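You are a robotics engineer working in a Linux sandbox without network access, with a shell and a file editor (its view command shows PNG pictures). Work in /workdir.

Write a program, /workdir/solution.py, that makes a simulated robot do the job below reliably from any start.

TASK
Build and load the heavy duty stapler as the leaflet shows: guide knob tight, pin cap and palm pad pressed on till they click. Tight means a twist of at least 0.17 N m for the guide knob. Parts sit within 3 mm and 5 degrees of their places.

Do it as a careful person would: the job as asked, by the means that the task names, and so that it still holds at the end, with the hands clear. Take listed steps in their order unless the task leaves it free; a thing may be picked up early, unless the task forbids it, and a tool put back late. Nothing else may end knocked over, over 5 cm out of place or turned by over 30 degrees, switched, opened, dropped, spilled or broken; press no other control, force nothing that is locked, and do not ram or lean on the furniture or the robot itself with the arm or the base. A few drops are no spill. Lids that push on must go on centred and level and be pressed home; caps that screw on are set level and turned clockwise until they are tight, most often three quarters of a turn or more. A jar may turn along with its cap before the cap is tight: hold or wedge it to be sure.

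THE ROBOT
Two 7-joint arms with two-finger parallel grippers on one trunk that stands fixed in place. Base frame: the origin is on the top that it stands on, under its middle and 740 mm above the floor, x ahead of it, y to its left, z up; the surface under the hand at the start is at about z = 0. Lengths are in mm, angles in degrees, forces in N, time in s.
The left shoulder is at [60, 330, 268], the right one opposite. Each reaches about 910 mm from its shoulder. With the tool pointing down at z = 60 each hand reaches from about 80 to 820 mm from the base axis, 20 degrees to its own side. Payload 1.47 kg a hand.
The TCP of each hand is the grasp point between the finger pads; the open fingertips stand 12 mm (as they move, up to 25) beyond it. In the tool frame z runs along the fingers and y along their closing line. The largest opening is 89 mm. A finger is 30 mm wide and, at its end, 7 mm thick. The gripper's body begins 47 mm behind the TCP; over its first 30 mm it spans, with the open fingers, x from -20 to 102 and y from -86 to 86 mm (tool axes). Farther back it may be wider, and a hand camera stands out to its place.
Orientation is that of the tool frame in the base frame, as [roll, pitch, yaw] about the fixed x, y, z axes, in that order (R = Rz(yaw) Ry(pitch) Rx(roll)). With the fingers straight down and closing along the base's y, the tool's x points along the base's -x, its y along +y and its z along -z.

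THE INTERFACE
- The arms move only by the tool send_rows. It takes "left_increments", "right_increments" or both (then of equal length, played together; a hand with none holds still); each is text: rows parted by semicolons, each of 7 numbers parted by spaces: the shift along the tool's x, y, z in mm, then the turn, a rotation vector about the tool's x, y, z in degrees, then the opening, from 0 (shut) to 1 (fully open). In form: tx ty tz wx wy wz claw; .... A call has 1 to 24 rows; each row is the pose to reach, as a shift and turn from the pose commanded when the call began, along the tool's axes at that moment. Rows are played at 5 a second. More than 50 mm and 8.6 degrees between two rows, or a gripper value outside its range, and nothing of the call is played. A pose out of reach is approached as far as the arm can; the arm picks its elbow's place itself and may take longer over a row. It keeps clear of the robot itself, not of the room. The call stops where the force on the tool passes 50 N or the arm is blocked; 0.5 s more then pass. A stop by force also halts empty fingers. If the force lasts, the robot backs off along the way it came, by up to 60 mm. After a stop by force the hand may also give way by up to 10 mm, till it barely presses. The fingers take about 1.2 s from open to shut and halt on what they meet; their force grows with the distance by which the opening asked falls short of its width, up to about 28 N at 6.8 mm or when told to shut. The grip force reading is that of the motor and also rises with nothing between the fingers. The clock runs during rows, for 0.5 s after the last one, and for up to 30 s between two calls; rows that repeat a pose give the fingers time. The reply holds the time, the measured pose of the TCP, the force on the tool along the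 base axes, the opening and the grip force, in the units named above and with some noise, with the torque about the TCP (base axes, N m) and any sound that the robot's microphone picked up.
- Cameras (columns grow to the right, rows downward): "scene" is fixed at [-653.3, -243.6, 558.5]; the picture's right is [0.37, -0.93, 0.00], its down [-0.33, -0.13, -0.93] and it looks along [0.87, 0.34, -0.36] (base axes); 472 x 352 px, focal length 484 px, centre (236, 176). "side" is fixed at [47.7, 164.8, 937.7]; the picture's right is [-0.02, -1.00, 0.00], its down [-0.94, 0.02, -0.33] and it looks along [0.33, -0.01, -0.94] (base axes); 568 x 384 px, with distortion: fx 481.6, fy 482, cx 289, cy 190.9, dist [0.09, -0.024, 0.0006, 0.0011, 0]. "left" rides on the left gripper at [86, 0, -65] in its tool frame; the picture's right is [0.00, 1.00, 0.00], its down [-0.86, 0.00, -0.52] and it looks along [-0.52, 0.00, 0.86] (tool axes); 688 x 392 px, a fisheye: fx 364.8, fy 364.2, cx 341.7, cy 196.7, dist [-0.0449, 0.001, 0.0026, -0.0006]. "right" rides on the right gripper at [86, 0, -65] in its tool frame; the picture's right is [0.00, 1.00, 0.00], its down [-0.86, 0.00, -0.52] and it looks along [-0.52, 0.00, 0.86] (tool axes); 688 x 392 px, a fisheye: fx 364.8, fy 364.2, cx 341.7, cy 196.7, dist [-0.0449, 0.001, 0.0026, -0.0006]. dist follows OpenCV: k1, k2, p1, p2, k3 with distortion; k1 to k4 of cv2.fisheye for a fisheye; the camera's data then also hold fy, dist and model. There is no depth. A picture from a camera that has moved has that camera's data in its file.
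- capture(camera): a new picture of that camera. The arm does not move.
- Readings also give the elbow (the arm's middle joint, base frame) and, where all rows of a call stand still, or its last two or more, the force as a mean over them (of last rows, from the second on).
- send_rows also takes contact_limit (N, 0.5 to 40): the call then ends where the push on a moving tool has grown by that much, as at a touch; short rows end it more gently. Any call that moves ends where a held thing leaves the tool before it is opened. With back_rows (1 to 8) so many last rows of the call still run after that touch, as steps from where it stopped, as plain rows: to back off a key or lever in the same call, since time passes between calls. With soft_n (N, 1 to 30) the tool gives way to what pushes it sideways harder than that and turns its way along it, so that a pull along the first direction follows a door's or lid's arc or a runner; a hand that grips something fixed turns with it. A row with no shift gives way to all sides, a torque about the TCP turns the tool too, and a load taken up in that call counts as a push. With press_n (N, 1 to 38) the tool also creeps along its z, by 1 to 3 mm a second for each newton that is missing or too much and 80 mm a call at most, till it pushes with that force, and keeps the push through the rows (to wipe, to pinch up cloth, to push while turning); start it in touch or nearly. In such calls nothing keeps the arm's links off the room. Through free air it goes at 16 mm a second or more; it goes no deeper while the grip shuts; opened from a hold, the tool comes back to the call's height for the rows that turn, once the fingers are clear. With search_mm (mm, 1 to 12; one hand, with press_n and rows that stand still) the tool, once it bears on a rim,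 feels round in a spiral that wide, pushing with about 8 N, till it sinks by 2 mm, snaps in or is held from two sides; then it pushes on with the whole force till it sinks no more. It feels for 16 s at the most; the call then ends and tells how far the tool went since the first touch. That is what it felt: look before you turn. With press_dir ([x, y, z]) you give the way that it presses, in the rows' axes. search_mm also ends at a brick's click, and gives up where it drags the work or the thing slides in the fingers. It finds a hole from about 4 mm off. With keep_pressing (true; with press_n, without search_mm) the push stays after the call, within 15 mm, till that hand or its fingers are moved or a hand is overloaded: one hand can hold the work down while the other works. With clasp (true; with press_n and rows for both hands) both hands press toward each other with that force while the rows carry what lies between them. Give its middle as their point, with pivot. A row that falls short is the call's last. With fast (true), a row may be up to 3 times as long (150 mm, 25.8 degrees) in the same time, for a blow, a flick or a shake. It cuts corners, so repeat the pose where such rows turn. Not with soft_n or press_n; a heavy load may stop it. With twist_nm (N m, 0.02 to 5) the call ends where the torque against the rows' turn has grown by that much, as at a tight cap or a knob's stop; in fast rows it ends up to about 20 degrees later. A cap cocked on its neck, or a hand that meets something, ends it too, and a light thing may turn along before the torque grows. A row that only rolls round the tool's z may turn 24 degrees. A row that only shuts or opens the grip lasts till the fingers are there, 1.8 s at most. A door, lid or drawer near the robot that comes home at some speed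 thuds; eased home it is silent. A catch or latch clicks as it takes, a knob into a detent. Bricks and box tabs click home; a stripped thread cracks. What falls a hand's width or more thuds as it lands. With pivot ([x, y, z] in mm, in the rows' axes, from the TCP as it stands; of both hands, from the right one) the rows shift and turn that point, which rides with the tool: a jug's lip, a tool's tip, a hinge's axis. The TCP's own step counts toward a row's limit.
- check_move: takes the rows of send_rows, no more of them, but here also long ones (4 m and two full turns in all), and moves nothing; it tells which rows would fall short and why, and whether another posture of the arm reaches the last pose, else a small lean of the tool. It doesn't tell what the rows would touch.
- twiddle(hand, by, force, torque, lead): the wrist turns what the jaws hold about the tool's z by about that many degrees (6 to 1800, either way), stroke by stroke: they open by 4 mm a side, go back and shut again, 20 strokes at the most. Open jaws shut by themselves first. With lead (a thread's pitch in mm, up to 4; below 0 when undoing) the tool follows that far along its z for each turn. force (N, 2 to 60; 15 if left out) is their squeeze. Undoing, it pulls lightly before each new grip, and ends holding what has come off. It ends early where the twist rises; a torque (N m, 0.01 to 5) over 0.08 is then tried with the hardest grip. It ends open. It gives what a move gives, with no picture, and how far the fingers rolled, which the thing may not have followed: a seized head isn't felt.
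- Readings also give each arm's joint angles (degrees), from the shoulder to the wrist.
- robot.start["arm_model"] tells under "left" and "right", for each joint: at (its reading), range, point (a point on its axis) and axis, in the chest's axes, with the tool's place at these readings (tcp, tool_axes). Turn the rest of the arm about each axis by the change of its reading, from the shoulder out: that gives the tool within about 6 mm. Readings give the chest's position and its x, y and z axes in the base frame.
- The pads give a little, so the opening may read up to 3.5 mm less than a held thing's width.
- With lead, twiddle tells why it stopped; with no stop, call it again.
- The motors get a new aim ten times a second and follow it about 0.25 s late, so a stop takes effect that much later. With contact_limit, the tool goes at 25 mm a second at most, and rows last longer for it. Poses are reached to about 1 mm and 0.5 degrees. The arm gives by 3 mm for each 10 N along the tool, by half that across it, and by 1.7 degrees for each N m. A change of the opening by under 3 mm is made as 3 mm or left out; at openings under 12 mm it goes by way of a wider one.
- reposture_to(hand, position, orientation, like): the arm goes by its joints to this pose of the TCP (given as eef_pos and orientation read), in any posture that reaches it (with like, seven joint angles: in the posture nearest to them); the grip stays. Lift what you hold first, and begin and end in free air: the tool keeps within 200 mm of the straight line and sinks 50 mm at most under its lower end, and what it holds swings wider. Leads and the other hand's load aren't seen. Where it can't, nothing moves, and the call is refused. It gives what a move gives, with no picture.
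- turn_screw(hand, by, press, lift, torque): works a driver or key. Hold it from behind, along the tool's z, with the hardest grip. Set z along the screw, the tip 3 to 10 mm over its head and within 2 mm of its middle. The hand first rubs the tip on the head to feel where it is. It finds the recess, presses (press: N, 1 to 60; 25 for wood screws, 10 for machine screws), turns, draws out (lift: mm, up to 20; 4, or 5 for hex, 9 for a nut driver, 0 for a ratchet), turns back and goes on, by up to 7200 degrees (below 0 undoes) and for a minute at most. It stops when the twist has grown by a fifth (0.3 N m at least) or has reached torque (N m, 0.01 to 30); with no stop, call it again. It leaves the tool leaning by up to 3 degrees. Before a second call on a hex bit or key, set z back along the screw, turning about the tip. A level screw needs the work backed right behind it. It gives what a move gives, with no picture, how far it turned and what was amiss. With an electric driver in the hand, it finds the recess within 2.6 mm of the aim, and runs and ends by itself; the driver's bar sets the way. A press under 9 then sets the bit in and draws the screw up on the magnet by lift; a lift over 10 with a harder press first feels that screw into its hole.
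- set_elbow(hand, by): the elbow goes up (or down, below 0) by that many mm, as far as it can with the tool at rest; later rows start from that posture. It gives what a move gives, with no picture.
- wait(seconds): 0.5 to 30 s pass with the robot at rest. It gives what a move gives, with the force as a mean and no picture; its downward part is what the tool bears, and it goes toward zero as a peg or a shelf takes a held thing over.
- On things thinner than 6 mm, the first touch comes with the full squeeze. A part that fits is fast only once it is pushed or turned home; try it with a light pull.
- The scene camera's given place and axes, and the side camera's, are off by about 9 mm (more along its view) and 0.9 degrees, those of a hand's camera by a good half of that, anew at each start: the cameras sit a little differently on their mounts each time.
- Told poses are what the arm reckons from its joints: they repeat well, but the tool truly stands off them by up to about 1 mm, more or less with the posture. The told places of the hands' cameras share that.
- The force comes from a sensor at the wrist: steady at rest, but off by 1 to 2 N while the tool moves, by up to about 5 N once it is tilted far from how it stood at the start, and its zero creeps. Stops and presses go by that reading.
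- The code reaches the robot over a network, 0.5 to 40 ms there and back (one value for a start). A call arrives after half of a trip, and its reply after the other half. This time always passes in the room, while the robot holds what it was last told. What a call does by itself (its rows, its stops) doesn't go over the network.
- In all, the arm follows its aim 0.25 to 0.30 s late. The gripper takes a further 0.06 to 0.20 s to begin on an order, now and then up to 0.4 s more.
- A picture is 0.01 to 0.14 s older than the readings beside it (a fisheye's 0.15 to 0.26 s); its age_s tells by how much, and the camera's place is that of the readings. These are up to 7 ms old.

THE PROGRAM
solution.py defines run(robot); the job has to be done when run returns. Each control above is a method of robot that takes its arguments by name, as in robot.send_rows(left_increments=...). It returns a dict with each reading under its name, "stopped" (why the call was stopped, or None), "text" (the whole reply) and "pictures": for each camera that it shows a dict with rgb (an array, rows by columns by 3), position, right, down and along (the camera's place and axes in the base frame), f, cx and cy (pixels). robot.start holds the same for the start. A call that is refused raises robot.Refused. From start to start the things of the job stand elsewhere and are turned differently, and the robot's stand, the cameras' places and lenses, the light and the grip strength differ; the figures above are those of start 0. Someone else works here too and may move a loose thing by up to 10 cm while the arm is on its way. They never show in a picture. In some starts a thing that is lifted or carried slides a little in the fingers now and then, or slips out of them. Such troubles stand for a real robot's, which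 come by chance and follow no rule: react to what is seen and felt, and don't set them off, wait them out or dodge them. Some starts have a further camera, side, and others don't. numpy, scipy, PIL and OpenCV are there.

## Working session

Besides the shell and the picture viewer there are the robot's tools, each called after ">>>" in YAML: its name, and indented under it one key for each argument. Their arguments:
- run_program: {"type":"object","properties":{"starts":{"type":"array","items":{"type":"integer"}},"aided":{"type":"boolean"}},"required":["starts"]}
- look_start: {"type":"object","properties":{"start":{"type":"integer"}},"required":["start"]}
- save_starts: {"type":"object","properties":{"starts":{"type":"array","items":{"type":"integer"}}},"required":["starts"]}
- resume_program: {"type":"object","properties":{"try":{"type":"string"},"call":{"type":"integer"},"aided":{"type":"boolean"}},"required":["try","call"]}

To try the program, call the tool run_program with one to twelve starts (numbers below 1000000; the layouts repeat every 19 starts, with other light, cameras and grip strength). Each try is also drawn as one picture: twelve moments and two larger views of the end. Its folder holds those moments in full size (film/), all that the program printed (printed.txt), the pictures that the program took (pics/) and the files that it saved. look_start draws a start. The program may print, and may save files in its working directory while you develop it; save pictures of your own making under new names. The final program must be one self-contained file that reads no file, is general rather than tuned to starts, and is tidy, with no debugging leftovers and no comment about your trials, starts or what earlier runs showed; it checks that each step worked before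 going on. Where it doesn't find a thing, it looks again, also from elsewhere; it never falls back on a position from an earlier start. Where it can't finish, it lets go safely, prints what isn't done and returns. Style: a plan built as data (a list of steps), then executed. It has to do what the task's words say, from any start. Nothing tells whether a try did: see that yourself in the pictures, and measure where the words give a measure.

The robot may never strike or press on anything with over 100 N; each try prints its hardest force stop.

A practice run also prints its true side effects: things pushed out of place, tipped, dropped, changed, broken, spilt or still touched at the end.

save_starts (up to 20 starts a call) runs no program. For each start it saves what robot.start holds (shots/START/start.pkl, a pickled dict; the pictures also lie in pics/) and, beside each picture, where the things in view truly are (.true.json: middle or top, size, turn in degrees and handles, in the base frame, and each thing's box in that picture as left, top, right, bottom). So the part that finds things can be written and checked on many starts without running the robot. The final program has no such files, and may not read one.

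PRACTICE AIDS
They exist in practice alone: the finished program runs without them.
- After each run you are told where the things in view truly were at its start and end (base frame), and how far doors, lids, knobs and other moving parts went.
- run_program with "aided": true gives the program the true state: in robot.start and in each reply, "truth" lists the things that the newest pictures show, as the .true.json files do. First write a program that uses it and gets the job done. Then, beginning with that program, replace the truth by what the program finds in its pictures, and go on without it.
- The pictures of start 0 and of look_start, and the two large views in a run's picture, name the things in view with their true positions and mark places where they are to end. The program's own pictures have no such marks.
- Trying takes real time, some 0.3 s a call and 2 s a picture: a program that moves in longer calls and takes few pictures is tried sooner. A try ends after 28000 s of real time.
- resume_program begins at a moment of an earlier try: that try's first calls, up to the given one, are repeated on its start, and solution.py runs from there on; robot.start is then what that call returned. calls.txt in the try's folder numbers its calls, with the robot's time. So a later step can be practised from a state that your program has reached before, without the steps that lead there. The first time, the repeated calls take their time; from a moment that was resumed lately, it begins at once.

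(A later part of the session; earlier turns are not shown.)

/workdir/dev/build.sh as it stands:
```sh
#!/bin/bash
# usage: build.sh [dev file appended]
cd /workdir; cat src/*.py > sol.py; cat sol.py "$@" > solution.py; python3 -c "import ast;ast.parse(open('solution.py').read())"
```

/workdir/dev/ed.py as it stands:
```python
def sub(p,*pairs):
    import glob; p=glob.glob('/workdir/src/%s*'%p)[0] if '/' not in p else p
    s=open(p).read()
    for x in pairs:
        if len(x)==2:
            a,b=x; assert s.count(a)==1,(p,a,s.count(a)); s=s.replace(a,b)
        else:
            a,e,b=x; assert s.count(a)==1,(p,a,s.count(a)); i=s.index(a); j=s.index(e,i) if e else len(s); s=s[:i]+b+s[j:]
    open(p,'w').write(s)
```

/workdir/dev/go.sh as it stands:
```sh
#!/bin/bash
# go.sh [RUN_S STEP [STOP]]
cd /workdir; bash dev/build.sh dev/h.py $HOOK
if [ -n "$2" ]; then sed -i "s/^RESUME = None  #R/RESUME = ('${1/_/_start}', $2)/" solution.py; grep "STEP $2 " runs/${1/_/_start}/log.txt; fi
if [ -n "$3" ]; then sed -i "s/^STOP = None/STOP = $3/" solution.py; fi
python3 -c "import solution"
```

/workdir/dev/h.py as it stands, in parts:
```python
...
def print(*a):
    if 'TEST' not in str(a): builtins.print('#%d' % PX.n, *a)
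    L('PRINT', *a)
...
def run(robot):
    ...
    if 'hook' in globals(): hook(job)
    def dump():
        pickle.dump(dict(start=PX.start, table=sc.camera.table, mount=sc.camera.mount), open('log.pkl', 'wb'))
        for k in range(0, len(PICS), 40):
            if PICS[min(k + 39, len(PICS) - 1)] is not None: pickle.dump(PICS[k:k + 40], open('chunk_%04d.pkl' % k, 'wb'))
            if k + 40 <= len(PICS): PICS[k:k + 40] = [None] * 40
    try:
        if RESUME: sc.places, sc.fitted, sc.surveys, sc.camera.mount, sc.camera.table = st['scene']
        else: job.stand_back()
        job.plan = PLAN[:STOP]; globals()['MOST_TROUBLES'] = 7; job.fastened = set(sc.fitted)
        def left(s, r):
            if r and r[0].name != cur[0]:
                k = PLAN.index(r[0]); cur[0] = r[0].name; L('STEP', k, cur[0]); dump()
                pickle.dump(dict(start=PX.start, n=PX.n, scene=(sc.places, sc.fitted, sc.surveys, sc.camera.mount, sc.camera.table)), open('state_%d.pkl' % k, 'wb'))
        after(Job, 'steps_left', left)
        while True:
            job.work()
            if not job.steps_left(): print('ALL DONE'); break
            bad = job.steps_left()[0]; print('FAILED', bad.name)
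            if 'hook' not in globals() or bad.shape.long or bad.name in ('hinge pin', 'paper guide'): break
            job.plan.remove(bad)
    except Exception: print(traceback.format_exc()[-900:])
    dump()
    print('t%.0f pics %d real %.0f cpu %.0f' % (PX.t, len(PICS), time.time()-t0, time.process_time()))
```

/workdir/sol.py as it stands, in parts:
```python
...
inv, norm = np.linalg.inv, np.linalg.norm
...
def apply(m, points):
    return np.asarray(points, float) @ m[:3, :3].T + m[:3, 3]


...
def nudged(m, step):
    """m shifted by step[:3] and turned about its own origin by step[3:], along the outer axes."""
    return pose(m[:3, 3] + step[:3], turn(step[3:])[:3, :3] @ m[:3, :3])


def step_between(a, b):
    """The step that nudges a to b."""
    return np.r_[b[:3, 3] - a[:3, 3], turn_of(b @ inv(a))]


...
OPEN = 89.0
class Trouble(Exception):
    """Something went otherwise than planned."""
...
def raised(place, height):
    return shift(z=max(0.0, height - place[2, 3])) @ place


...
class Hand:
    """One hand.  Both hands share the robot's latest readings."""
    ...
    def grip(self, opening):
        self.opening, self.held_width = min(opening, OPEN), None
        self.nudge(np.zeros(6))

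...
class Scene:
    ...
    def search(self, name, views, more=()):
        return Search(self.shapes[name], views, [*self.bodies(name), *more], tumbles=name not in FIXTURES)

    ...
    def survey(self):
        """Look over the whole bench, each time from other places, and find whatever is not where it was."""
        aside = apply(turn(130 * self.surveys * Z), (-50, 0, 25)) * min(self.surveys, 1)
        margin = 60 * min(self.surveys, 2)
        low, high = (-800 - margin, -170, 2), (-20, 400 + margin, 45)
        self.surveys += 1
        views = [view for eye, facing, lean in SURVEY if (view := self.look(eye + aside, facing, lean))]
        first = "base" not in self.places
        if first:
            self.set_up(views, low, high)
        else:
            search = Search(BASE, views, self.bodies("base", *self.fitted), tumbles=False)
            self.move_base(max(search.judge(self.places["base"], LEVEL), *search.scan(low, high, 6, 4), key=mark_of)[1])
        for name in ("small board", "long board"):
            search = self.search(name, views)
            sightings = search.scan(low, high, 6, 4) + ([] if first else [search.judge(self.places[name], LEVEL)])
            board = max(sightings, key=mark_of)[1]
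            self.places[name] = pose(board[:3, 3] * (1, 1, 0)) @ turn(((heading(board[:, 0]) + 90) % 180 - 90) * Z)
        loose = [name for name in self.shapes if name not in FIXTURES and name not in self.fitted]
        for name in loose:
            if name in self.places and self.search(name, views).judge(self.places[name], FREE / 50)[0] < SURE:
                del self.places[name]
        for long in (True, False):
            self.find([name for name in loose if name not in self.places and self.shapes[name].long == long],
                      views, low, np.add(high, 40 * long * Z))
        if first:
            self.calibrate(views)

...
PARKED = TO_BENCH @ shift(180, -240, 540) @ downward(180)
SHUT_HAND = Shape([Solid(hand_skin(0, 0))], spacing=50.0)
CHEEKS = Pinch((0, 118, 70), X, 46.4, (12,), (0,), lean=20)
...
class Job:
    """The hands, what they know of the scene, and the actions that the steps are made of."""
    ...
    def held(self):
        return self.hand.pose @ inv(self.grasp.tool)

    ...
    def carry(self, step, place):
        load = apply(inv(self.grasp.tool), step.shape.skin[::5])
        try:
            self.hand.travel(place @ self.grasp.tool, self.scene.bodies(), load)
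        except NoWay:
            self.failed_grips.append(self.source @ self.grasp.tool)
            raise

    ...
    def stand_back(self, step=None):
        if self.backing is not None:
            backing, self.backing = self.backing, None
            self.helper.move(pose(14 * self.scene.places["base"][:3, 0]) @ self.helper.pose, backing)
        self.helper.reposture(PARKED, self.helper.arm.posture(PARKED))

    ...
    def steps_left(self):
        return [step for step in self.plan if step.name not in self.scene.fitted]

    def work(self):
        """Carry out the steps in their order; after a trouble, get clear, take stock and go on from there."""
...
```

```bash
cd /workdir; ls runs/045_start381701 2>&1 | head -5; cat > dev/v1.py <<'E'
import sys,glob,re,numpy as np
for d in sorted(glob.glob('/workdir/runs/%s_*'%sys.argv[1])):
    try: log=open(d+'/log.txt').read(); C=open(d+'/mycalls.txt').read().splitlines()
    except: continue
    st={int(m[2]):int(m[1]) for m in re.finditer(r'#(\d+) .* STEP (\d+)',log)}
    R=[(int(l.split()[0]),np.array(re.search(r' f\[([^\]]*)\]',l)[1].split(),float),np.array(re.search(r' t\[([^\]]*)\]',l)[1].split(),float),l) for l in C]
    K=[r for r in R if st[2]<r[0]<st[3]]; i=max(k for k,r in enumerate(K) if 'twist_nm' in r[3]); z=[r for r in K[:i] if ' wait' in r[3]][-1][2][2]
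    tw=np.array([r[2][2]-z for r in K[i+1:i+26]]); m=np.convolve(tw,np.ones(6)/6,'valid').max()
    f=lambda a,b:max(np.linalg.norm(r[1]) for r in R if a<r[0]<b)
    print(d[-7:],'twist %.2f'%(m/100),'maxF before cap %.0f cap %.0f pad %.0f'%(f(0,st[10]),f(st[10],st[11]),f(st[11],1e9)),re.findall(r'heard (.*)',log))
E
python3 dev/v1.py 045
```

```text
ls: cannot access 'runs/045_start381701': No such file or directory
t106143 twist 0.24 maxF before cap 8 cap 13 pad 29 ['snap', 'snap']
t147192 twist 0.25 maxF before cap 9 cap 24 pad 30 ['snap', 'snap']
rt17934 twist 0.24 maxF before cap 7 cap 28 pad 20 ['snap', 'snap']
rt31077 twist 0.25 maxF before cap 7 cap 12 pad 18 ['snap', 'snap']
t325022 twist 0.24 maxF before cap 8 cap 14 pad 22 ['snap', 'snap']
t342703 twist 0.24 maxF before cap 7 cap 26 pad 21 ['snap', 'snap']
t425972 twist 0.23 maxF before cap 16 cap 19 pad 32 ['snap', 'snap']
t524268 twist 0.27 maxF before cap 7 cap 20 pad 29 ['snap', 'snap']
t607179 twist 0.23 maxF before cap 17 cap 15 pad 28 ['snap', 'snap']
t611859 twist 0.27 maxF before cap 8 cap 12 pad 23 ['snap', 'snap']
rt94254 twist 0.26 maxF before cap 7 cap 26 pad 28 ['snap', 'snap']
```

View /workdir/runs/045_start607179/film.png

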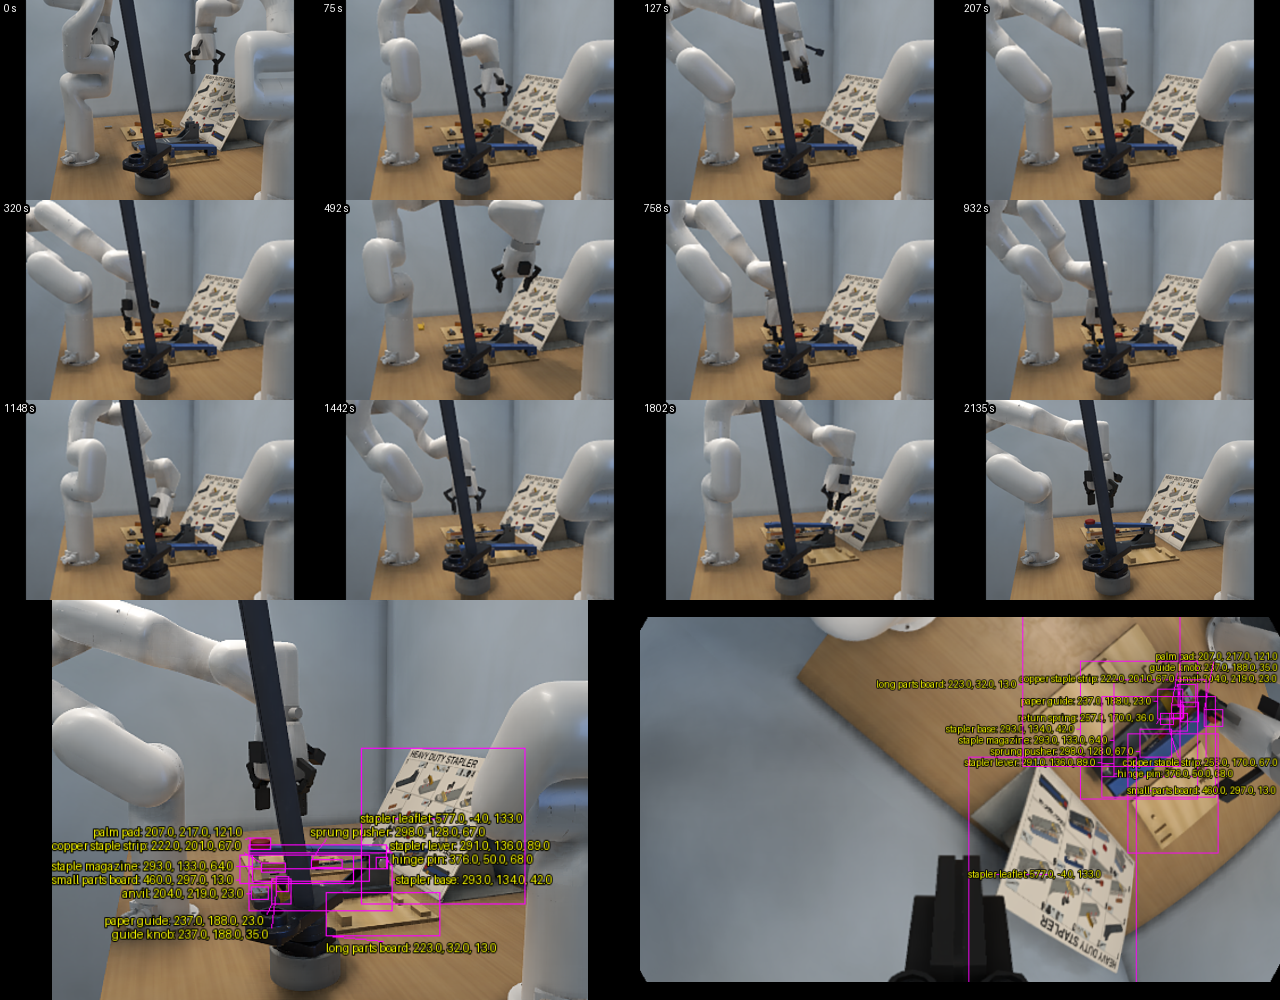

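```bash
cd /workdir/dev && python3 - <<'E'
from ed import sub
sub('90',('''    job.stand_back()
    job.work()
''','''    try:
        job.stand_back()
        job.work()
        job.hand.move(raised(job.hand.pose, CLEAR_HEIGHT))
    except Trouble as trouble:
        print(f"A hand cannot get clear: {trouble}")
'''))
sub('70',('''SHUT_HAND =''','''CLEAR_HEIGHT = 300.0
SHUT_HAND ='''))
sub('60',('''        first = "base" not in self.places
''','''        if len(views) < 4:
            raise Trouble("the camera cannot get over the bench")
        first = "base" not in self.places
'''))
sub('/workdir/dev/h.py',("if not job.steps_left(): print('ALL DONE'); break","if not job.steps_left(): job.hand.move(raised(job.hand.pose, CLEAR_HEIGHT)); print('ALL DONE'); break"))
E
cat > drop2.py <<'E'
def hook(job):
    """practice only: let parts fall on purpose, in motion, to try the recovery"""
    rng = np.random.default_rng(int(PX.start['pictures']['left']['rgb'].sum())); carry = Job.carry; done = []
    def dropping(s, step, place):
        if len(done) >= 4 or step.name in done or rng.random() > DROP.get(step.name, DROP['']): return carry(s, step, place)
        done.append(step.name); f = rng.uniform(0, 1) ** 1.2; hand = s.hand
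        def move(*goals, **k):
            path = [hand.pose]
            for g in goals:
                a, d = path[-1], step_between(path[-1], g); n = int(norm(d[:3]) / 24) + 1; path += [nudged(a, d * (i + 1) / n) for i in range(n)]
            i = int(f * (len(path) - 1)); Hand.move(hand, *path[:i + 1], **k)
            hand.opening, hand.held_width = min(hand.width + 7, OPEN), None
            return Hand.move(hand, *path[i:i + 5], **k)
        hand.move = move
        try: carry(s, step, place)
        finally: del hand.move
        hand.grip(0)
        raise Trouble('TEST drop at %s w%.0f' % (apply(inv(s.scene.places['base']), s.held()[:3, 3]), hand.width))
    Job.carry = dropping
DROP = {'': 0.18, 'palm pad': .4, 'hinge pin': .45, 'pin cap': .35, 'magazine': .4, 'lever': .45, 'guide knob': .25}
E
cd ..; rm -rf runs/*/pics runs/043_*/chunk_* runs/043_*/state_* runs/045_*/state_*; du -sh runs; HOOK=dev/drop2.py dev/go.sh; python3 -c "
import random; random.seed(46)
print([19*random.randint(220,500)+l for l in (10,3,4,5,6,7,13,16,2,8,10,14)])"
```

```text
1.2G	runs
[4931, 8059, 4564, 6408, 9202, 5650, 9418, 4500, 4467, 4853, 7287, 4707]
```

>>> run_program:
  starts: [4931,8059,4564,6408,9202,5650,9418,4500,4467,4853,7287,4707]
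  aided: true

```text
start 4931: the program ran to its end; ended at 3489 s after 2244 calls; force stops 0; side effects: none; picture: runs/046_start4931/film.png
truly, at the start (base frame, mm): stapler base middle [337.0, 129.0, 42.0], turned -138.0 degrees; anvil middle [490.0, 473.0, 5.0], turned -68.0 degrees; paper guide middle [557.0, 270.0, 23.0], turned -135.0 degrees; return spring middle [504.0, 217.0, 26.0], turned -135.0 degrees; staple magazine middle [243.0, 51.0, 30.0], turned -135.0 degrees; copper staple strip middle [540.0, 340.0, 18.0], turned 129.0 degrees; copper staple strip middle [467.0, 368.0, 18.0], turned 101.0 degrees; sprung pusher middle [445.0, 283.0, 19.0], turned -135.0 degrees; stapler lever middle [196.0, 9.0, 48.0], turned -135.0 degrees; hinge pin middle [383.0, 333.0, 24.0], turned -45.0 degrees; guide knob middle [399.0, 146.0, 12.0], turned -53.0 degrees; pin cap middle [497.0, 295.0, 16.0], turned 71.0 degrees; palm pad middle [386.0, 263.0, 16.0], turned -135.0 degrees; stapler leaflet middle [504.0, -80.0, 133.0], turned -136.0 degrees; long parts board middle [223.0, 32.0, 13.0], turned -135.0 degrees; small parts board middle [460.0, 297.0, 13.0], turned -135.0 degrees
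truly, at the end (base frame, mm): stapler base middle [337.0, 129.0, 42.0], turned -138.0 degrees; anvil middle [253.0, 220.0, 23.0], turned 43.0 degrees; paper guide middle [284.0, 186.0, 23.0], turned -137.0 degrees; return spring middle [303.0, 167.0, 36.0], turned 170.0 degrees; staple magazine middle [337.0, 129.0, 64.0], turned -138.0 degrees; copper staple strip middle [301.0, 167.0, 67.0], turned 43.0 degrees; copper staple strip middle [271.0, 201.0, 67.0], turned 43.0 degrees; sprung pusher middle [341.0, 124.0, 67.0], turned -138.0 degrees; stapler lever middle [335.0, 130.0, 89.0], turned -138.0 degrees; hinge pin middle [414.0, 40.0, 68.0], turned -47.0 degrees; guide knob middle [284.0, 186.0, 35.0], turned 166.0 degrees; pin cap middle [440.0, 63.0, 68.0], turned 133.0 degrees; palm pad middle [256.0, 217.0, 121.0], turned -150.0 degrees; small parts board middle [460.0, 297.0, 13.0], turned -135.0 degrees; long parts board middle [222.0, 31.0, 13.0], turned -135.0 degrees; stapler leaflet middle [504.0, -80.0, 133.0], turned -136.0 degrees
#610 magazine: it slipped out of the fingers
#1411 lever: it slipped out of the fingers
#2244 ALL DONE
#2244 t3489 pics 355 real 5495 cpu 794

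start 8059: the program ran to its end; ended at 3525 s after 2343 calls; force stops 0; side effects: none; picture: runs/046_start8059/film.png
truly, at the start (base frame, mm): stapler base middle [354.0, 145.0, 42.0], turned -136.0 degrees; anvil middle [423.0, 489.0, 5.0], turned -147.0 degrees; paper guide middle [586.0, 300.0, 20.0], turned -55.0 degrees; return spring middle [504.0, 217.0, 26.0], turned -135.0 degrees; staple magazine middle [243.0, 51.0, 30.0], turned -135.0 degrees; copper staple strip middle [520.0, 380.0, 18.0], turned 123.0 degrees; copper staple strip middle [416.0, 197.0, 18.0], turned 104.0 degrees; sprung pusher middle [445.0, 283.0, 19.0], turned -135.0 degrees; stapler lever middle [196.0, 9.0, 48.0], turned -135.0 degrees; hinge pin middle [383.0, 333.0, 24.0], turned -45.0 degrees; guide knob middle [467.0, 180.0, 20.0], turned -135.0 degrees; pin cap middle [460.0, 367.0, 16.0], turned -174.0 degrees; palm pad middle [386.0, 263.0, 16.0], turned -135.0 degrees; stapler leaflet middle [499.0, -90.0, 133.0], turned -137.0 degrees; long parts board middle [223.0, 32.0, 13.0], turned -135.0 degrees; small parts board middle [460.0, 297.0, 13.0], turned -135.0 degrees
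truly, at the end (base frame, mm): stapler base middle [354.0, 145.0, 42.0], turned -136.0 degrees; anvil middle [269.0, 235.0, 23.0], turned -136.0 degrees; paper guide middle [301.0, 201.0, 23.0], turned -136.0 degrees; return spring middle [319.0, 181.0, 36.0], turned 174.0 degrees; staple magazine middle [355.0, 145.0, 64.0], turned -136.0 degrees; copper staple strip middle [287.0, 216.0, 67.0], turned 44.0 degrees; copper staple strip middle [319.0, 184.0, 67.0], turned 44.0 degrees; sprung pusher middle [359.0, 141.0, 67.0], turned -136.0 degrees; stapler lever middle [353.0, 147.0, 89.0], turned -137.0 degrees; hinge pin middle [434.0, 58.0, 68.0], turned -46.0 degrees; guide knob middle [300.0, 201.0, 35.0], turned -162.0 degrees; pin cap middle [459.0, 81.0, 68.0], turned -46.0 degrees; palm pad middle [272.0, 232.0, 121.0], turned -132.0 degrees; small parts board middle [464.0, 301.0, 13.0], turned -137.0 degrees; long parts board middle [223.0, 32.0, 13.0], turned -135.0 degrees; stapler leaflet middle [499.0, -90.0, 133.0], turned -137.0 degrees
#853 magazine: there is no free way for the hand
#1826 hinge pin: the fingers did not close on it
#1949 hinge pin: stopped in row 1 (left hand): the held thing left the tool; the commanded pose is now the measured one
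#2343 ALL DONE
#2343 t3525 pics 375 real 5421 cpu 740

start 4564: the program ran to its end; ended at 2637 s after 1800 calls; force stops 0; side effects: none; picture: runs/046_start4564/film.png
truly, at the start (base frame, mm): stapler base middle [347.0, 152.0, 42.0], turned -128.0 degrees; anvil middle [423.0, 493.0, 5.0], turned -99.0 degrees; paper guide middle [596.0, 303.0, 19.0], turned 73.0 degrees; return spring middle [504.0, 217.0, 26.0], turned -135.0 degrees; staple magazine middle [243.0, 51.0, 30.0], turned -135.0 degrees; copper staple strip middle [471.0, 386.0, 18.0], turned 165.0 degrees; copper staple strip middle [462.0, 317.0, 18.0], turned 37.0 degrees; sprung pusher middle [520.0, 342.0, 19.0], turned 60.0 degrees; stapler lever middle [196.0, 9.0, 48.0], turned -135.0 degrees; hinge pin middle [383.0, 333.0, 24.0], turned -45.0 degrees; guide knob middle [496.0, 161.0, 12.0], turned -34.0 degrees; pin cap middle [517.0, 270.0, 16.0], turned 168.0 degrees; palm pad middle [402.0, 264.0, 16.0], turned 44.0 degrees; stapler leaflet middle [518.0, -64.0, 133.0], turned -135.0 degrees; long parts board middle [223.0, 32.0, 13.0], turned -135.0 degrees; small parts board middle [460.0, 297.0, 13.0], turned -135.0 degrees
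truly, at the end (base frame, mm): stapler base middle [298.0, 147.0, 42.0], turned -129.0 degrees; anvil middle [202.0, 226.0, 23.0], turned -129.0 degrees; paper guide middle [238.0, 197.0, 23.0], turned -130.0 degrees; return spring middle [259.0, 179.0, 36.0], turned -168.0 degrees; staple magazine middle [221.0, 27.0, 25.0], turned 45.0 degrees; copper staple strip middle [471.0, 386.0, 18.0], turned 165.0 degrees; copper staple strip middle [462.0, 317.0, 18.0], turned 37.0 degrees; sprung pusher middle [520.0, 342.0, 19.0], turned 60.0 degrees; stapler lever middle [195.0, 7.0, 48.0], turned -138.0 degrees; hinge pin middle [383.0, 333.0, 24.0], turned -45.0 degrees; guide knob middle [237.0, 196.0, 35.0], turned 133.0 degrees; pin cap middle [517.0, 270.0, 16.0], turned 168.0 degrees; palm pad middle [402.0, 264.0, 16.0], turned 44.0 degrees; long parts board middle [223.0, 32.0, 13.0], turned -135.0 degrees; stapler leaflet middle [518.0, -64.0, 133.0], turned -135.0 degrees; small parts board middle [460.0, 297.0, 13.0], turned -135.0 degrees
#1038 magazine: there is no room to take it
#1201 magazine: there is no room to take it
#1334 magazine: there is no room to take it
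#1501 magazine: there is no room to take it
#1635 magazine: there is no room to take it
#1798 magazine: there is no room to take it
#1800 FAILED magazine
#1800 t2637 pics 296 real 4435 cpu 733

start 6408: the program ran to its end; ended at 2204 s after 1497 calls; force stops 0; side effects: none; picture: runs/046_start6408/film.png
truly, at the start (base frame, mm): stapler base middle [349.0, 133.0, 42.0], turned -140.0 degrees; anvil middle [457.0, 515.0, 5.0], turned -110.0 degrees; paper guide middle [557.0, 270.0, 23.0], turned -135.0 degrees; return spring middle [530.0, 318.0, 26.0], turned -67.0 degrees; staple magazine middle [243.0, 51.0, 30.0], turned -135.0 degrees; copper staple strip middle [503.0, 383.0, 18.0], turned 124.0 degrees; copper staple strip middle [482.0, 320.0, 18.0], turned -135.0 degrees; sprung pusher middle [445.0, 283.0, 19.0], turned -135.0 degrees; stapler lever middle [196.0, 9.0, 48.0], turned -135.0 degrees; hinge pin middle [383.0, 333.0, 24.0], turned -45.0 degrees; guide knob middle [467.0, 180.0, 20.0], turned -135.0 degrees; pin cap middle [424.0, 222.0, 16.0], turned -135.0 degrees; palm pad middle [377.0, 243.0, 16.0], turned 109.0 degrees; stapler leaflet middle [507.0, -84.0, 133.0], turned -132.0 degrees; long parts board middle [223.0, 32.0, 13.0], turned -135.0 degrees; small parts board middle [460.0, 297.0, 13.0], turned -135.0 degrees
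truly, at the end (base frame, mm): stapler base middle [348.0, 132.0, 42.0], turned -139.0 degrees; anvil middle [268.0, 226.0, 23.0], turned -139.0 degrees; paper guide middle [298.0, 191.0, 23.0], turned -139.0 degrees; return spring middle [315.0, 171.0, 36.0], turned -116.0 degrees; staple magazine middle [348.0, 133.0, 64.0], turned -139.0 degrees; copper staple strip middle [314.0, 173.0, 67.0], turned 41.0 degrees; copper staple strip middle [284.0, 207.0, 67.0], turned -139.0 degrees; sprung pusher middle [352.0, 128.0, 67.0], turned -139.0 degrees; stapler lever middle [347.0, 135.0, 89.0], turned -139.0 degrees; hinge pin middle [423.0, 42.0, 68.0], turned -50.0 degrees; guide knob middle [298.0, 192.0, 35.0], turned -159.0 degrees; pin cap middle [449.0, 64.0, 68.0], turned -49.0 degrees; palm pad middle [271.0, 223.0, 121.0], turned 114.0 degrees; small parts board middle [460.0, 297.0, 13.0], turned -135.0 degrees; long parts board middle [223.0, 32.0, 13.0], turned -135.0 degrees; stapler leaflet middle [507.0, -84.0, 133.0], turned -132.0 degrees
#1497 ALL DONE
#1497 t2204 pics 228 real 3516 cpu 365

start 9202: the program ran to its end; ended at 2563 s after 1721 calls; force stops 0; side effects: none; picture: runs/046_start9202/film.png
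truly, at the start (base frame, mm): stapler base middle [341.0, 141.0, 42.0], turned -132.0 degrees; anvil middle [528.0, 453.0, 5.0], turned -57.0 degrees; paper guide middle [533.0, 238.0, 19.0], turned -54.0 degrees; return spring middle [454.0, 337.0, 26.0], turned 13.0 degrees; staple magazine middle [243.0, 51.0, 30.0], turned -135.0 degrees; copper staple strip middle [497.0, 371.0, 18.0], turned 47.0 degrees; copper staple strip middle [486.0, 308.0, 18.0], turned -14.0 degrees; sprung pusher middle [445.0, 283.0, 19.0], turned -135.0 degrees; stapler lever middle [196.0, 9.0, 48.0], turned -135.0 degrees; hinge pin middle [383.0, 333.0, 24.0], turned -45.0 degrees; guide knob middle [461.0, 148.0, 20.0], turned 160.0 degrees; pin cap middle [448.0, 233.0, 16.0], turned 102.0 degrees; palm pad middle [386.0, 263.0, 16.0], turned -135.0 degrees; stapler leaflet middle [535.0, -45.0, 133.0], turned -131.0 degrees; long parts board middle [223.0, 32.0, 13.0], turned -135.0 degrees; small parts board middle [460.0, 297.0, 13.0], turned -135.0 degrees
truly, at the end (base frame, mm): stapler base middle [341.0, 141.0, 42.0], turned -132.0 degrees; anvil middle [249.0, 225.0, 23.0], turned 48.0 degrees; paper guide middle [283.0, 194.0, 23.0], turned -132.0 degrees; return spring middle [303.0, 175.0, 36.0], turned -9.0 degrees; staple magazine middle [341.0, 141.0, 64.0], turned -132.0 degrees; copper staple strip middle [267.0, 206.0, 67.0], turned 48.0 degrees; copper staple strip middle [301.0, 176.0, 67.0], turned -132.0 degrees; sprung pusher middle [345.0, 137.0, 67.0], turned -132.0 degrees; stapler lever middle [339.0, 143.0, 89.0], turned -132.0 degrees; hinge pin middle [426.0, 60.0, 68.0], turned -42.0 degrees; guide knob middle [283.0, 194.0, 35.0], turned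 117.0 degrees; pin cap middle [449.0, 86.0, 68.0], turned 138.0 degrees; palm pad middle [252.0, 221.0, 121.0], turned -131.0 degrees; small parts board middle [460.0, 297.0, 13.0], turned -135.0 degrees; long parts board middle [223.0, 32.0, 13.0], turned -135.0 degrees; stapler leaflet middle [535.0, -45.0, 133.0], turned -131.0 degrees
#1721 ALL DONE
#1721 t2563 pics 264 real 4039 cpu 445

start 5650: the program ran to its end; ended at 2375 s after 1647 calls; force stops 0; side effects: none; picture: runs/046_start5650/film.png
truly, at the start (base frame, mm): stapler base middle [339.0, 119.0, 42.0], turned -137.0 degrees; anvil middle [464.0, 462.0, 10.0], turned -167.0 degrees; paper guide middle [537.0, 253.0, 23.0], turned 147.0 degrees; return spring middle [355.0, 229.0, 18.0], turned 127.0 degrees; staple magazine middle [243.0, 51.0, 30.0], turned -135.0 degrees; copper staple strip middle [600.0, 293.0, 18.0], turned -169.0 degrees; copper staple strip middle [463.0, 339.0, 18.0], turned -60.0 degrees; sprung pusher middle [545.0, 371.0, 16.0], turned -19.0 degrees; stapler lever middle [196.0, 9.0, 48.0], turned -135.0 degrees; hinge pin middle [383.0, 333.0, 24.0], turned -45.0 degrees; guide knob middle [417.0, 178.0, 12.0], turned -140.0 degrees; pin cap middle [485.0, 228.0, 16.0], turned -20.0 degrees; palm pad middle [414.0, 293.0, 16.0], turned 81.0 degrees; stapler leaflet middle [551.0, -35.0, 133.0], turned -133.0 degrees; small parts board middle [460.0, 297.0, 13.0], turned -135.0 degrees; long parts board middle [223.0, 32.0, 13.0], turned -135.0 degrees
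truly, at the end (base frame, mm): stapler base middle [340.0, 119.0, 42.0], turned -137.0 degrees; anvil middle [255.0, 210.0, 23.0], turned -137.0 degrees; paper guide middle [287.0, 176.0, 23.0], turned -137.0 degrees; return spring middle [305.0, 157.0, 36.0], turned 66.0 degrees; staple magazine middle [340.0, 119.0, 64.0], turned -137.0 degrees; copper staple strip middle [272.0, 191.0, 67.0], turned -137.0 degrees; copper staple strip middle [303.0, 157.0, 67.0], turned -137.0 degrees; sprung pusher middle [344.0, 114.0, 67.0], turned -137.0 degrees; stapler lever middle [338.0, 121.0, 89.0], turned -137.0 degrees; hinge pin middle [418.0, 31.0, 68.0], turned -47.0 degrees; guide knob middle [286.0, 176.0, 35.0], turned 17.0 degrees; pin cap middle [443.0, 55.0, 68.0], turned -47.0 degrees; palm pad middle [258.0, 206.0, 121.0], turned 63.0 degrees; long parts board middle [223.0, 32.0, 13.0], turned -135.0 degrees; small parts board middle [460.0, 297.0, 13.0], turned -135.0 degrees; stapler leaflet middle [551.0, -35.0, 133.0], turned -133.0 degrees
#1647 ALL DONE
#1647 t2375 pics 253 real 3784 cpu 388

start 9418: the program ran to its end; ended at 4007 s after 2740 calls; force stops 0; side effects: none; picture: runs/046_start9418/film.png
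truly, at the start (base frame, mm): stapler base middle [363.0, 147.0, 42.0], turned -133.0 degrees; anvil middle [511.0, 461.0, 5.0], turned -1.0 degrees; paper guide middle [606.0, 273.0, 13.0], turned 84.0 degrees; return spring middle [548.0, 187.0, 9.0], turned 45.0 degrees; staple magazine middle [243.0, 51.0, 30.0], turned -135.0 degrees; copper staple strip middle [486.0, 356.0, 18.0], turned -136.0 degrees; copper staple strip middle [515.0, 262.0, 18.0], turned -132.0 degrees; sprung pusher middle [445.0, 283.0, 19.0], turned -135.0 degrees; stapler lever middle [196.0, 9.0, 48.0], turned -135.0 degrees; hinge pin middle [383.0, 333.0, 24.0], turned -45.0 degrees; guide knob middle [467.0, 180.0, 20.0], turned -135.0 degrees; pin cap middle [424.0, 222.0, 16.0], turned -135.0 degrees; palm pad middle [386.0, 263.0, 16.0], turned -135.0 degrees; stapler leaflet middle [556.0, -25.0, 133.0], turned -135.0 degrees; long parts board middle [223.0, 32.0, 13.0], turned -135.0 degrees; small parts board middle [460.0, 297.0, 13.0], turned -135.0 degrees
truly, at the end (base frame, mm): stapler base middle [362.0, 147.0, 42.0], turned -133.0 degrees; anvil middle [378.0, 290.0, 26.0], turned -166.0 degrees; paper guide middle [305.0, 201.0, 23.0], turned -134.0 degrees; return spring middle [324.0, 182.0, 36.0], turned 19.0 degrees; staple magazine middle [362.0, 148.0, 64.0], turned -133.0 degrees; copper staple strip middle [290.0, 214.0, 67.0], turned -133.0 degrees; copper staple strip middle [323.0, 184.0, 67.0], turned 48.0 degrees; sprung pusher middle [366.0, 143.0, 67.0], turned -133.0 degrees; stapler lever middle [360.0, 149.0, 89.0], turned -133.0 degrees; hinge pin middle [446.0, 65.0, 68.0], turned 137.0 degrees; guide knob middle [305.0, 200.0, 35.0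], turned 141.0 degrees; pin cap middle [470.0, 90.0, 68.0], turned -43.0 degrees; palm pad middle [274.0, 229.0, 121.0], turned 170.0 degrees; small parts board middle [460.0, 297.0, 13.0], turned -135.0 degrees; long parts board middle [223.0, 32.0, 13.0], turned -135.0 degrees; stapler leaflet middle [556.0, -25.0, 133.0], turned -135.0 degrees
#258 anvil: there is no room to take it
#379 anvil: the fingers did not close on it
#475 anvil: it is no longer where it was
#599 anvil: it is no longer where it was
#695 anvil: it is no longer where it was
#814 anvil: it is no longer where it was
#816 FAILED anvil
#883 guide knob: it is no longer where it was
#2036 hinge pin: the fingers met something
#2130 hinge pin: the fingers met something
#2254 hinge pin: the fingers met something
#2740 ALL DONE
#2740 t4008 pics 487 real 5784 cpu 885

start 4500: the program ran to its end; ended at 3231 s after 2124 calls; force stops 0; side effects: none; picture: runs/046_start4500/film.png
truly, at the start (base frame, mm): stapler base middle [336.0, 128.0, 42.0], turned -132.0 degrees; anvil middle [458.0, 500.0, 5.0], turned -26.0 degrees; paper guide middle [550.0, 257.0, 23.0], turned -131.0 degrees; return spring middle [437.0, 319.0, 26.0], turned 57.0 degrees; staple magazine middle [243.0, 51.0, 30.0], turned -135.0 degrees; copper staple strip middle [466.0, 275.0, 18.0], turned 155.0 degrees; copper staple strip middle [526.0, 292.0, 18.0], turned -37.0 degrees; sprung pusher middle [469.0, 376.0, 19.0], turned 149.0 degrees; stapler lever middle [196.0, 9.0, 48.0], turned -135.0 degrees; hinge pin middle [372.0, 306.0, 24.0], turned -41.0 degrees; guide knob middle [467.0, 160.0, 20.0], turned -131.0 degrees; pin cap middle [422.0, 199.0, 16.0], turned -131.0 degrees;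 palm pad middle [380.0, 237.0, 16.0], turned -131.0 degrees; stapler leaflet middle [542.0, -44.0, 133.0], turned -135.0 degrees; small parts board middle [451.0, 276.0, 13.0], turned -131.0 degrees; long parts board middle [223.0, 32.0, 13.0], turned -135.0 degrees
truly, at the end (base frame, mm): stapler base middle [336.0, 128.0, 42.0], turned -132.0 degrees; anvil middle [244.0, 211.0, 23.0], turned 48.0 degrees; paper guide middle [278.0, 180.0, 23.0], turned -132.0 degrees; return spring middle [298.0, 163.0, 36.0], turned 11.0 degrees; staple magazine middle [336.0, 129.0, 64.0], turned -132.0 degrees; copper staple strip middle [297.0, 164.0, 67.0], turned 48.0 degrees; copper staple strip middle [263.0, 194.0, 67.0], turned -132.0 degrees; sprung pusher middle [341.0, 125.0, 67.0], turned -131.0 degrees; stapler lever middle [334.0, 130.0, 89.0], turned -132.0 degrees; hinge pin middle [422.0, 48.0, 68.0], turned 138.0 degrees; guide knob middle [278.0, 180.0, 35.0], turned -142.0 degrees; pin cap middle [413.0, -1.0, 10.0], turned 17.0 degrees; palm pad middle [246.0, 208.0, 121.0], turned -135.0 degrees; long parts board middle [223.0, 32.0, 13.0], turned -135.0 degrees; small parts board middle [457.0, 284.0, 13.0], turned -131.0 degrees; stapler leaflet middle [542.0, -44.0, 133.0], turned -135.0 degrees
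#1251 pin cap: there is no room to take it
#1370 pin cap: there is no room to take it
#1461 pin cap: there is no room to take it
#1586 pin cap: there is no room to take it
#1680 pin cap: there is no room to take it
#1799 pin cap: there is no room to take it
#1801 FAILED pin cap
#2124 ALL DONE
#2124 t3231 pics 362 real 5052 cpu 697

start 4467: the program ran to its end; ended at 2626 s after 1738 calls; force stops 0; side effects: none; picture: runs/046_start4467/film.png
truly, at the start (base frame, mm): stapler base middle [337.0, 124.0, 42.0], turned -130.0 degrees; anvil middle [424.0, 430.0, 12.0], turned 124.0 degrees; paper guide middle [626.0, 290.0, 14.0], turned 74.0 degrees; return spring middle [505.0, 181.0, 26.0], turned -168.0 degrees; staple magazine middle [243.0, 51.0, 30.0], turned -135.0 degrees; copper staple strip middle [556.0, 343.0, 18.0], turned -43.0 degrees; copper staple strip middle [482.0, 320.0, 18.0], turned -135.0 degrees; sprung pusher middle [445.0, 283.0, 19.0], turned -135.0 degrees; stapler lever middle [196.0, 9.0, 48.0], turned -135.0 degrees; hinge pin middle [383.0, 333.0, 24.0], turned -45.0 degrees; guide knob middle [437.0, 153.0, 11.0], turned 172.0 degrees; pin cap middle [418.0, 207.0, 16.0], turned 142.0 degrees; palm pad middle [386.0, 263.0, 16.0], turned -135.0 degrees; stapler leaflet middle [536.0, -58.0, 133.0], turned -135.0 degrees; small parts board middle [460.0, 297.0, 13.0], turned -135.0 degrees; long parts board middle [223.0, 32.0, 13.0], turned -135.0 degrees
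truly, at the end (base frame, mm): stapler base middle [337.0, 124.0, 42.0], turned -131.0 degrees; anvil middle [243.0, 205.0, 23.0], turned -131.0 degrees; paper guide middle [278.0, 175.0, 23.0], turned -130.0 degrees; return spring middle [299.0, 158.0, 36.0], turned 162.0 degrees; staple magazine middle [337.0, 124.0, 64.0], turned -130.0 degrees; copper staple strip middle [298.0, 158.0, 67.0], turned -130.0 degrees; copper staple strip middle [262.0, 187.0, 67.0], turned -130.0 degrees; sprung pusher middle [343.0, 120.0, 67.0], turned -130.0 degrees; stapler lever middle [335.0, 125.0, 89.0], turned -130.0 degrees; hinge pin middle [425.0, 46.0, 68.0], turned -40.0 degrees; guide knob middle [278.0, 175.0, 35.0], turned 79.0 degrees; pin cap middle [447.0, 72.0, 68.0], turned -40.0 degrees; palm pad middle [246.0, 201.0, 121.0], turned -142.0 degrees; long parts board middle [223.0, 32.0, 13.0], turned -135.0 degrees; small parts board middle [460.0, 297.0, 13.0], turned -135.0 degrees; stapler leaflet middle [536.0, -58.0, 133.0], turned -135.0 degrees
#1738 ALL DONE
#1738 t2626 pics 265 real 4421 cpu 544

start 4853: the program ran to its end; ended at 2815 s after 1803 calls; force stops 0; side effects: none; picture: runs/046_start4853/film.png
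truly, at the start (base frame, mm): stapler base middle [359.0, 142.0, 42.0], turned -138.0 degrees; anvil middle [377.0, 496.0, 5.0], turned 100.0 degrees; paper guide middle [548.0, 284.0, 23.0], turned 32.0 degrees; return spring middle [587.0, 212.0, 9.0], turned -136.0 degrees; staple magazine middle [243.0, 51.0, 30.0], turned -135.0 degrees; copper staple strip middle [451.0, 372.0, 18.0], turned -177.0 degrees; copper staple strip middle [482.0, 320.0, 18.0], turned -135.0 degrees; sprung pusher middle [445.0, 283.0, 19.0], turned -135.0 degrees; stapler lever middle [196.0, 9.0, 48.0], turned -135.0 degrees; hinge pin middle [383.0, 333.0, 24.0], turned -45.0 degrees; guide knob middle [496.0, 154.0, 11.0], turned 34.0 degrees; pin cap middle [424.0, 222.0, 16.0], turned -135.0 degrees; palm pad middle [529.0, 390.0, 13.0], turned 134.0 degrees; stapler leaflet middle [537.0, -61.0, 133.0], turned -133.0 degrees; long parts board middle [223.0, 32.0, 13.0], turned -135.0 degrees; small parts board middle [460.0, 297.0, 13.0], turned -135.0 degrees
truly, at the end (base frame, mm): stapler base middle [359.0, 141.0, 42.0], turned -138.0 degrees; anvil middle [276.0, 233.0, 23.0], turned -137.0 degrees; paper guide middle [306.0, 199.0, 23.0], turned -137.0 degrees; return spring middle [325.0, 179.0, 36.0], turned -30.0 degrees; staple magazine middle [359.0, 141.0, 64.0], turned -138.0 degrees; copper staple strip middle [324.0, 180.0, 67.0], turned -138.0 degrees; copper staple strip middle [293.0, 213.0, 67.0], turned -138.0 degrees; sprung pusher middle [363.0, 137.0, 67.0], turned -138.0 degrees; stapler lever middle [357.0, 144.0, 89.0], turned -138.0 degrees; hinge pin middle [436.0, 53.0, 68.0], turned -48.0 degrees; guide knob middle [306.0, 199.0, 35.0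], turned -177.0 degrees; pin cap middle [462.0, 76.0, 68.0], turned -48.0 degrees; palm pad middle [278.0, 230.0, 121.0], turned 105.0 degrees; small parts board middle [460.0, 297.0, 13.0], turned -135.0 degrees; long parts board middle [221.0, 30.0, 13.0], turned -135.0 degrees; stapler leaflet middle [537.0, -61.0, 133.0], turned -133.0 degrees
#1273 lever: it slipped out of the fingers
#1803 ALL DONE
#1803 t2815 pics 276 real 4861 cpu 664

start 7287: the program ran to its end; ended at 3596 s after 2331 calls; force stops 0; side effects: none; picture: runs/046_start7287/film.png
truly, at the start (base frame, mm): stapler base middle [337.0, 129.0, 42.0], turned -138.0 degrees; anvil middle [490.0, 473.0, 5.0], turned -68.0 degrees; paper guide middle [557.0, 270.0, 23.0], turned -135.0 degrees; return spring middle [504.0, 217.0, 26.0], turned -135.0 degrees; staple magazine middle [243.0, 51.0, 30.0], turned -135.0 degrees; copper staple strip middle [540.0, 340.0, 18.0], turned 129.0 degrees; copper staple strip middle [467.0, 368.0, 18.0], turned 101.0 degrees; sprung pusher middle [445.0, 283.0, 19.0], turned -135.0 degrees; stapler lever middle [196.0, 9.0, 48.0], turned -135.0 degrees; hinge pin middle [383.0, 333.0, 24.0], turned -45.0 degrees; guide knob middle [399.0, 146.0, 12.0], turned -53.0 degrees; pin cap middle [497.0, 295.0, 16.0], turned 71.0 degrees; palm pad middle [386.0, 263.0, 16.0], turned -135.0 degrees; small parts board middle [460.0, 297.0, 13.0], turned -135.0 degrees; stapler leaflet middle [504.0, -80.0, 133.0], turned -136.0 degrees; long parts board middle [223.0, 32.0, 13.0], turned -135.0 degrees
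truly, at the end (base frame, mm): stapler base middle [337.0, 129.0, 42.0], turned -138.0 degrees; anvil middle [253.0, 220.0, 23.0], turned 43.0 degrees; paper guide middle [284.0, 187.0, 23.0], turned -137.0 degrees; return spring middle [303.0, 166.0, 36.0], turned -24.0 degrees; staple magazine middle [337.0, 128.0, 64.0], turned -138.0 degrees; copper staple strip middle [301.0, 167.0, 67.0], turned 43.0 degrees; copper staple strip middle [271.0, 201.0, 67.0], turned 42.0 degrees; sprung pusher middle [340.0, 123.0, 67.0], turned -138.0 degrees; stapler lever middle [335.0, 130.0, 89.0], turned -138.0 degrees; hinge pin middle [123.0, 270.0, 7.0], turned 172.0 degrees; guide knob middle [284.0, 186.0, 35.0], turned 88.0 degrees; pin cap middle [497.0, 295.0, 16.0], turned 71.0 degrees; palm pad middle [386.0, 263.0, 16.0], turned -135.0 degrees; long parts board middle [223.0, 32.0, 13.0], turned -135.0 degrees; small parts board middle [460.0, 297.0, 13.0], turned -135.0 degrees; stapler leaflet middle [504.0, -80.0, 133.0], turned -136.0 degrees
#1414 lever: it slipped out of the fingers
#1822 hinge pin: there is no room to take it
#1935 hinge pin: there is no free way for the hand
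#2020 hinge pin: there is no room to take it
#2131 hinge pin: there is no room to take it
#2217 hinge pin: there is no room to take it
#2330 hinge pin: there is no room to take it
#2331 FAILED hinge pin
#2331 t3596 pics 411 real 5483 cpu 884

start 4707: the program ran to its end; ended at 3642 s after 2342 calls; force stops 0; side effects: none; picture: runs/046_start4707/film.png
truly, at the start (base frame, mm): stapler base middle [340.0, 146.0, 42.0], turned -128.0 degrees; anvil middle [479.0, 414.0, 13.0], turned 152.0 degrees; paper guide middle [588.0, 293.0, 20.0], turned -96.0 degrees; return spring middle [534.0, 158.0, 9.0], turned 45.0 degrees; staple magazine middle [243.0, 51.0, 30.0], turned -135.0 degrees; copper staple strip middle [519.0, 372.0, 18.0], turned 119.0 degrees; copper staple strip middle [482.0, 320.0, 18.0], turned -135.0 degrees; sprung pusher middle [445.0, 283.0, 19.0], turned -135.0 degrees; stapler lever middle [196.0, 9.0, 48.0], turned -135.0 degrees; hinge pin middle [383.0, 333.0, 24.0], turned -45.0 degrees; guide knob middle [440.0, 152.0, 11.0], turned -78.0 degrees; pin cap middle [408.0, 213.0, 16.0], turned -1.0 degrees; palm pad middle [386.0, 263.0, 16.0], turned -135.0 degrees; stapler leaflet middle [591.0, -7.0, 133.0], turned -136.0 degrees; small parts board middle [460.0, 297.0, 13.0], turned -135.0 degrees; long parts board middle [223.0, 32.0, 13.0], turned -135.0 degrees
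truly, at the end (base frame, mm): stapler base middle [340.0, 146.0, 42.0], turned -128.0 degrees; anvil middle [244.0, 223.0, 23.0], turned -128.0 degrees; paper guide middle [280.0, 194.0, 23.0], turned -129.0 degrees; return spring middle [301.0, 178.0, 36.0], turned 29.0 degrees; staple magazine middle [341.0, 146.0, 64.0], turned -129.0 degrees; copper staple strip middle [264.0, 207.0, 67.0], turned 52.0 degrees; copper staple strip middle [300.0, 179.0, 67.0], turned -129.0 degrees; sprung pusher middle [346.0, 141.0, 67.0], turned -129.0 degrees; stapler lever middle [123.0, -59.0, 17.0], turned 35.0 degrees; hinge pin middle [383.0, 333.0, 24.0], turned -45.0 degrees; guide knob middle [279.0, 194.0, 35.0], turned -51.0 degrees; pin cap middle [408.0, 213.0, 16.0], turned -1.0 degrees; palm pad middle [386.0, 263.0, 16.0], turned -135.0 degrees; long parts board middle [223.0, 32.0, 13.0], turned -135.0 degrees
#1262 lever: there is no free way for the hand
#1493 lever: there is no free way for the hand
#1695 lever: there is no free way for the hand
#1918 lever: there is no free way for the hand
#2114 lever: there is no free way for the hand
#2341 lever: there is no free way for the hand
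#2342 FAILED lever
#2342 t3642 pics 393 real 5642 cpu 1052
```

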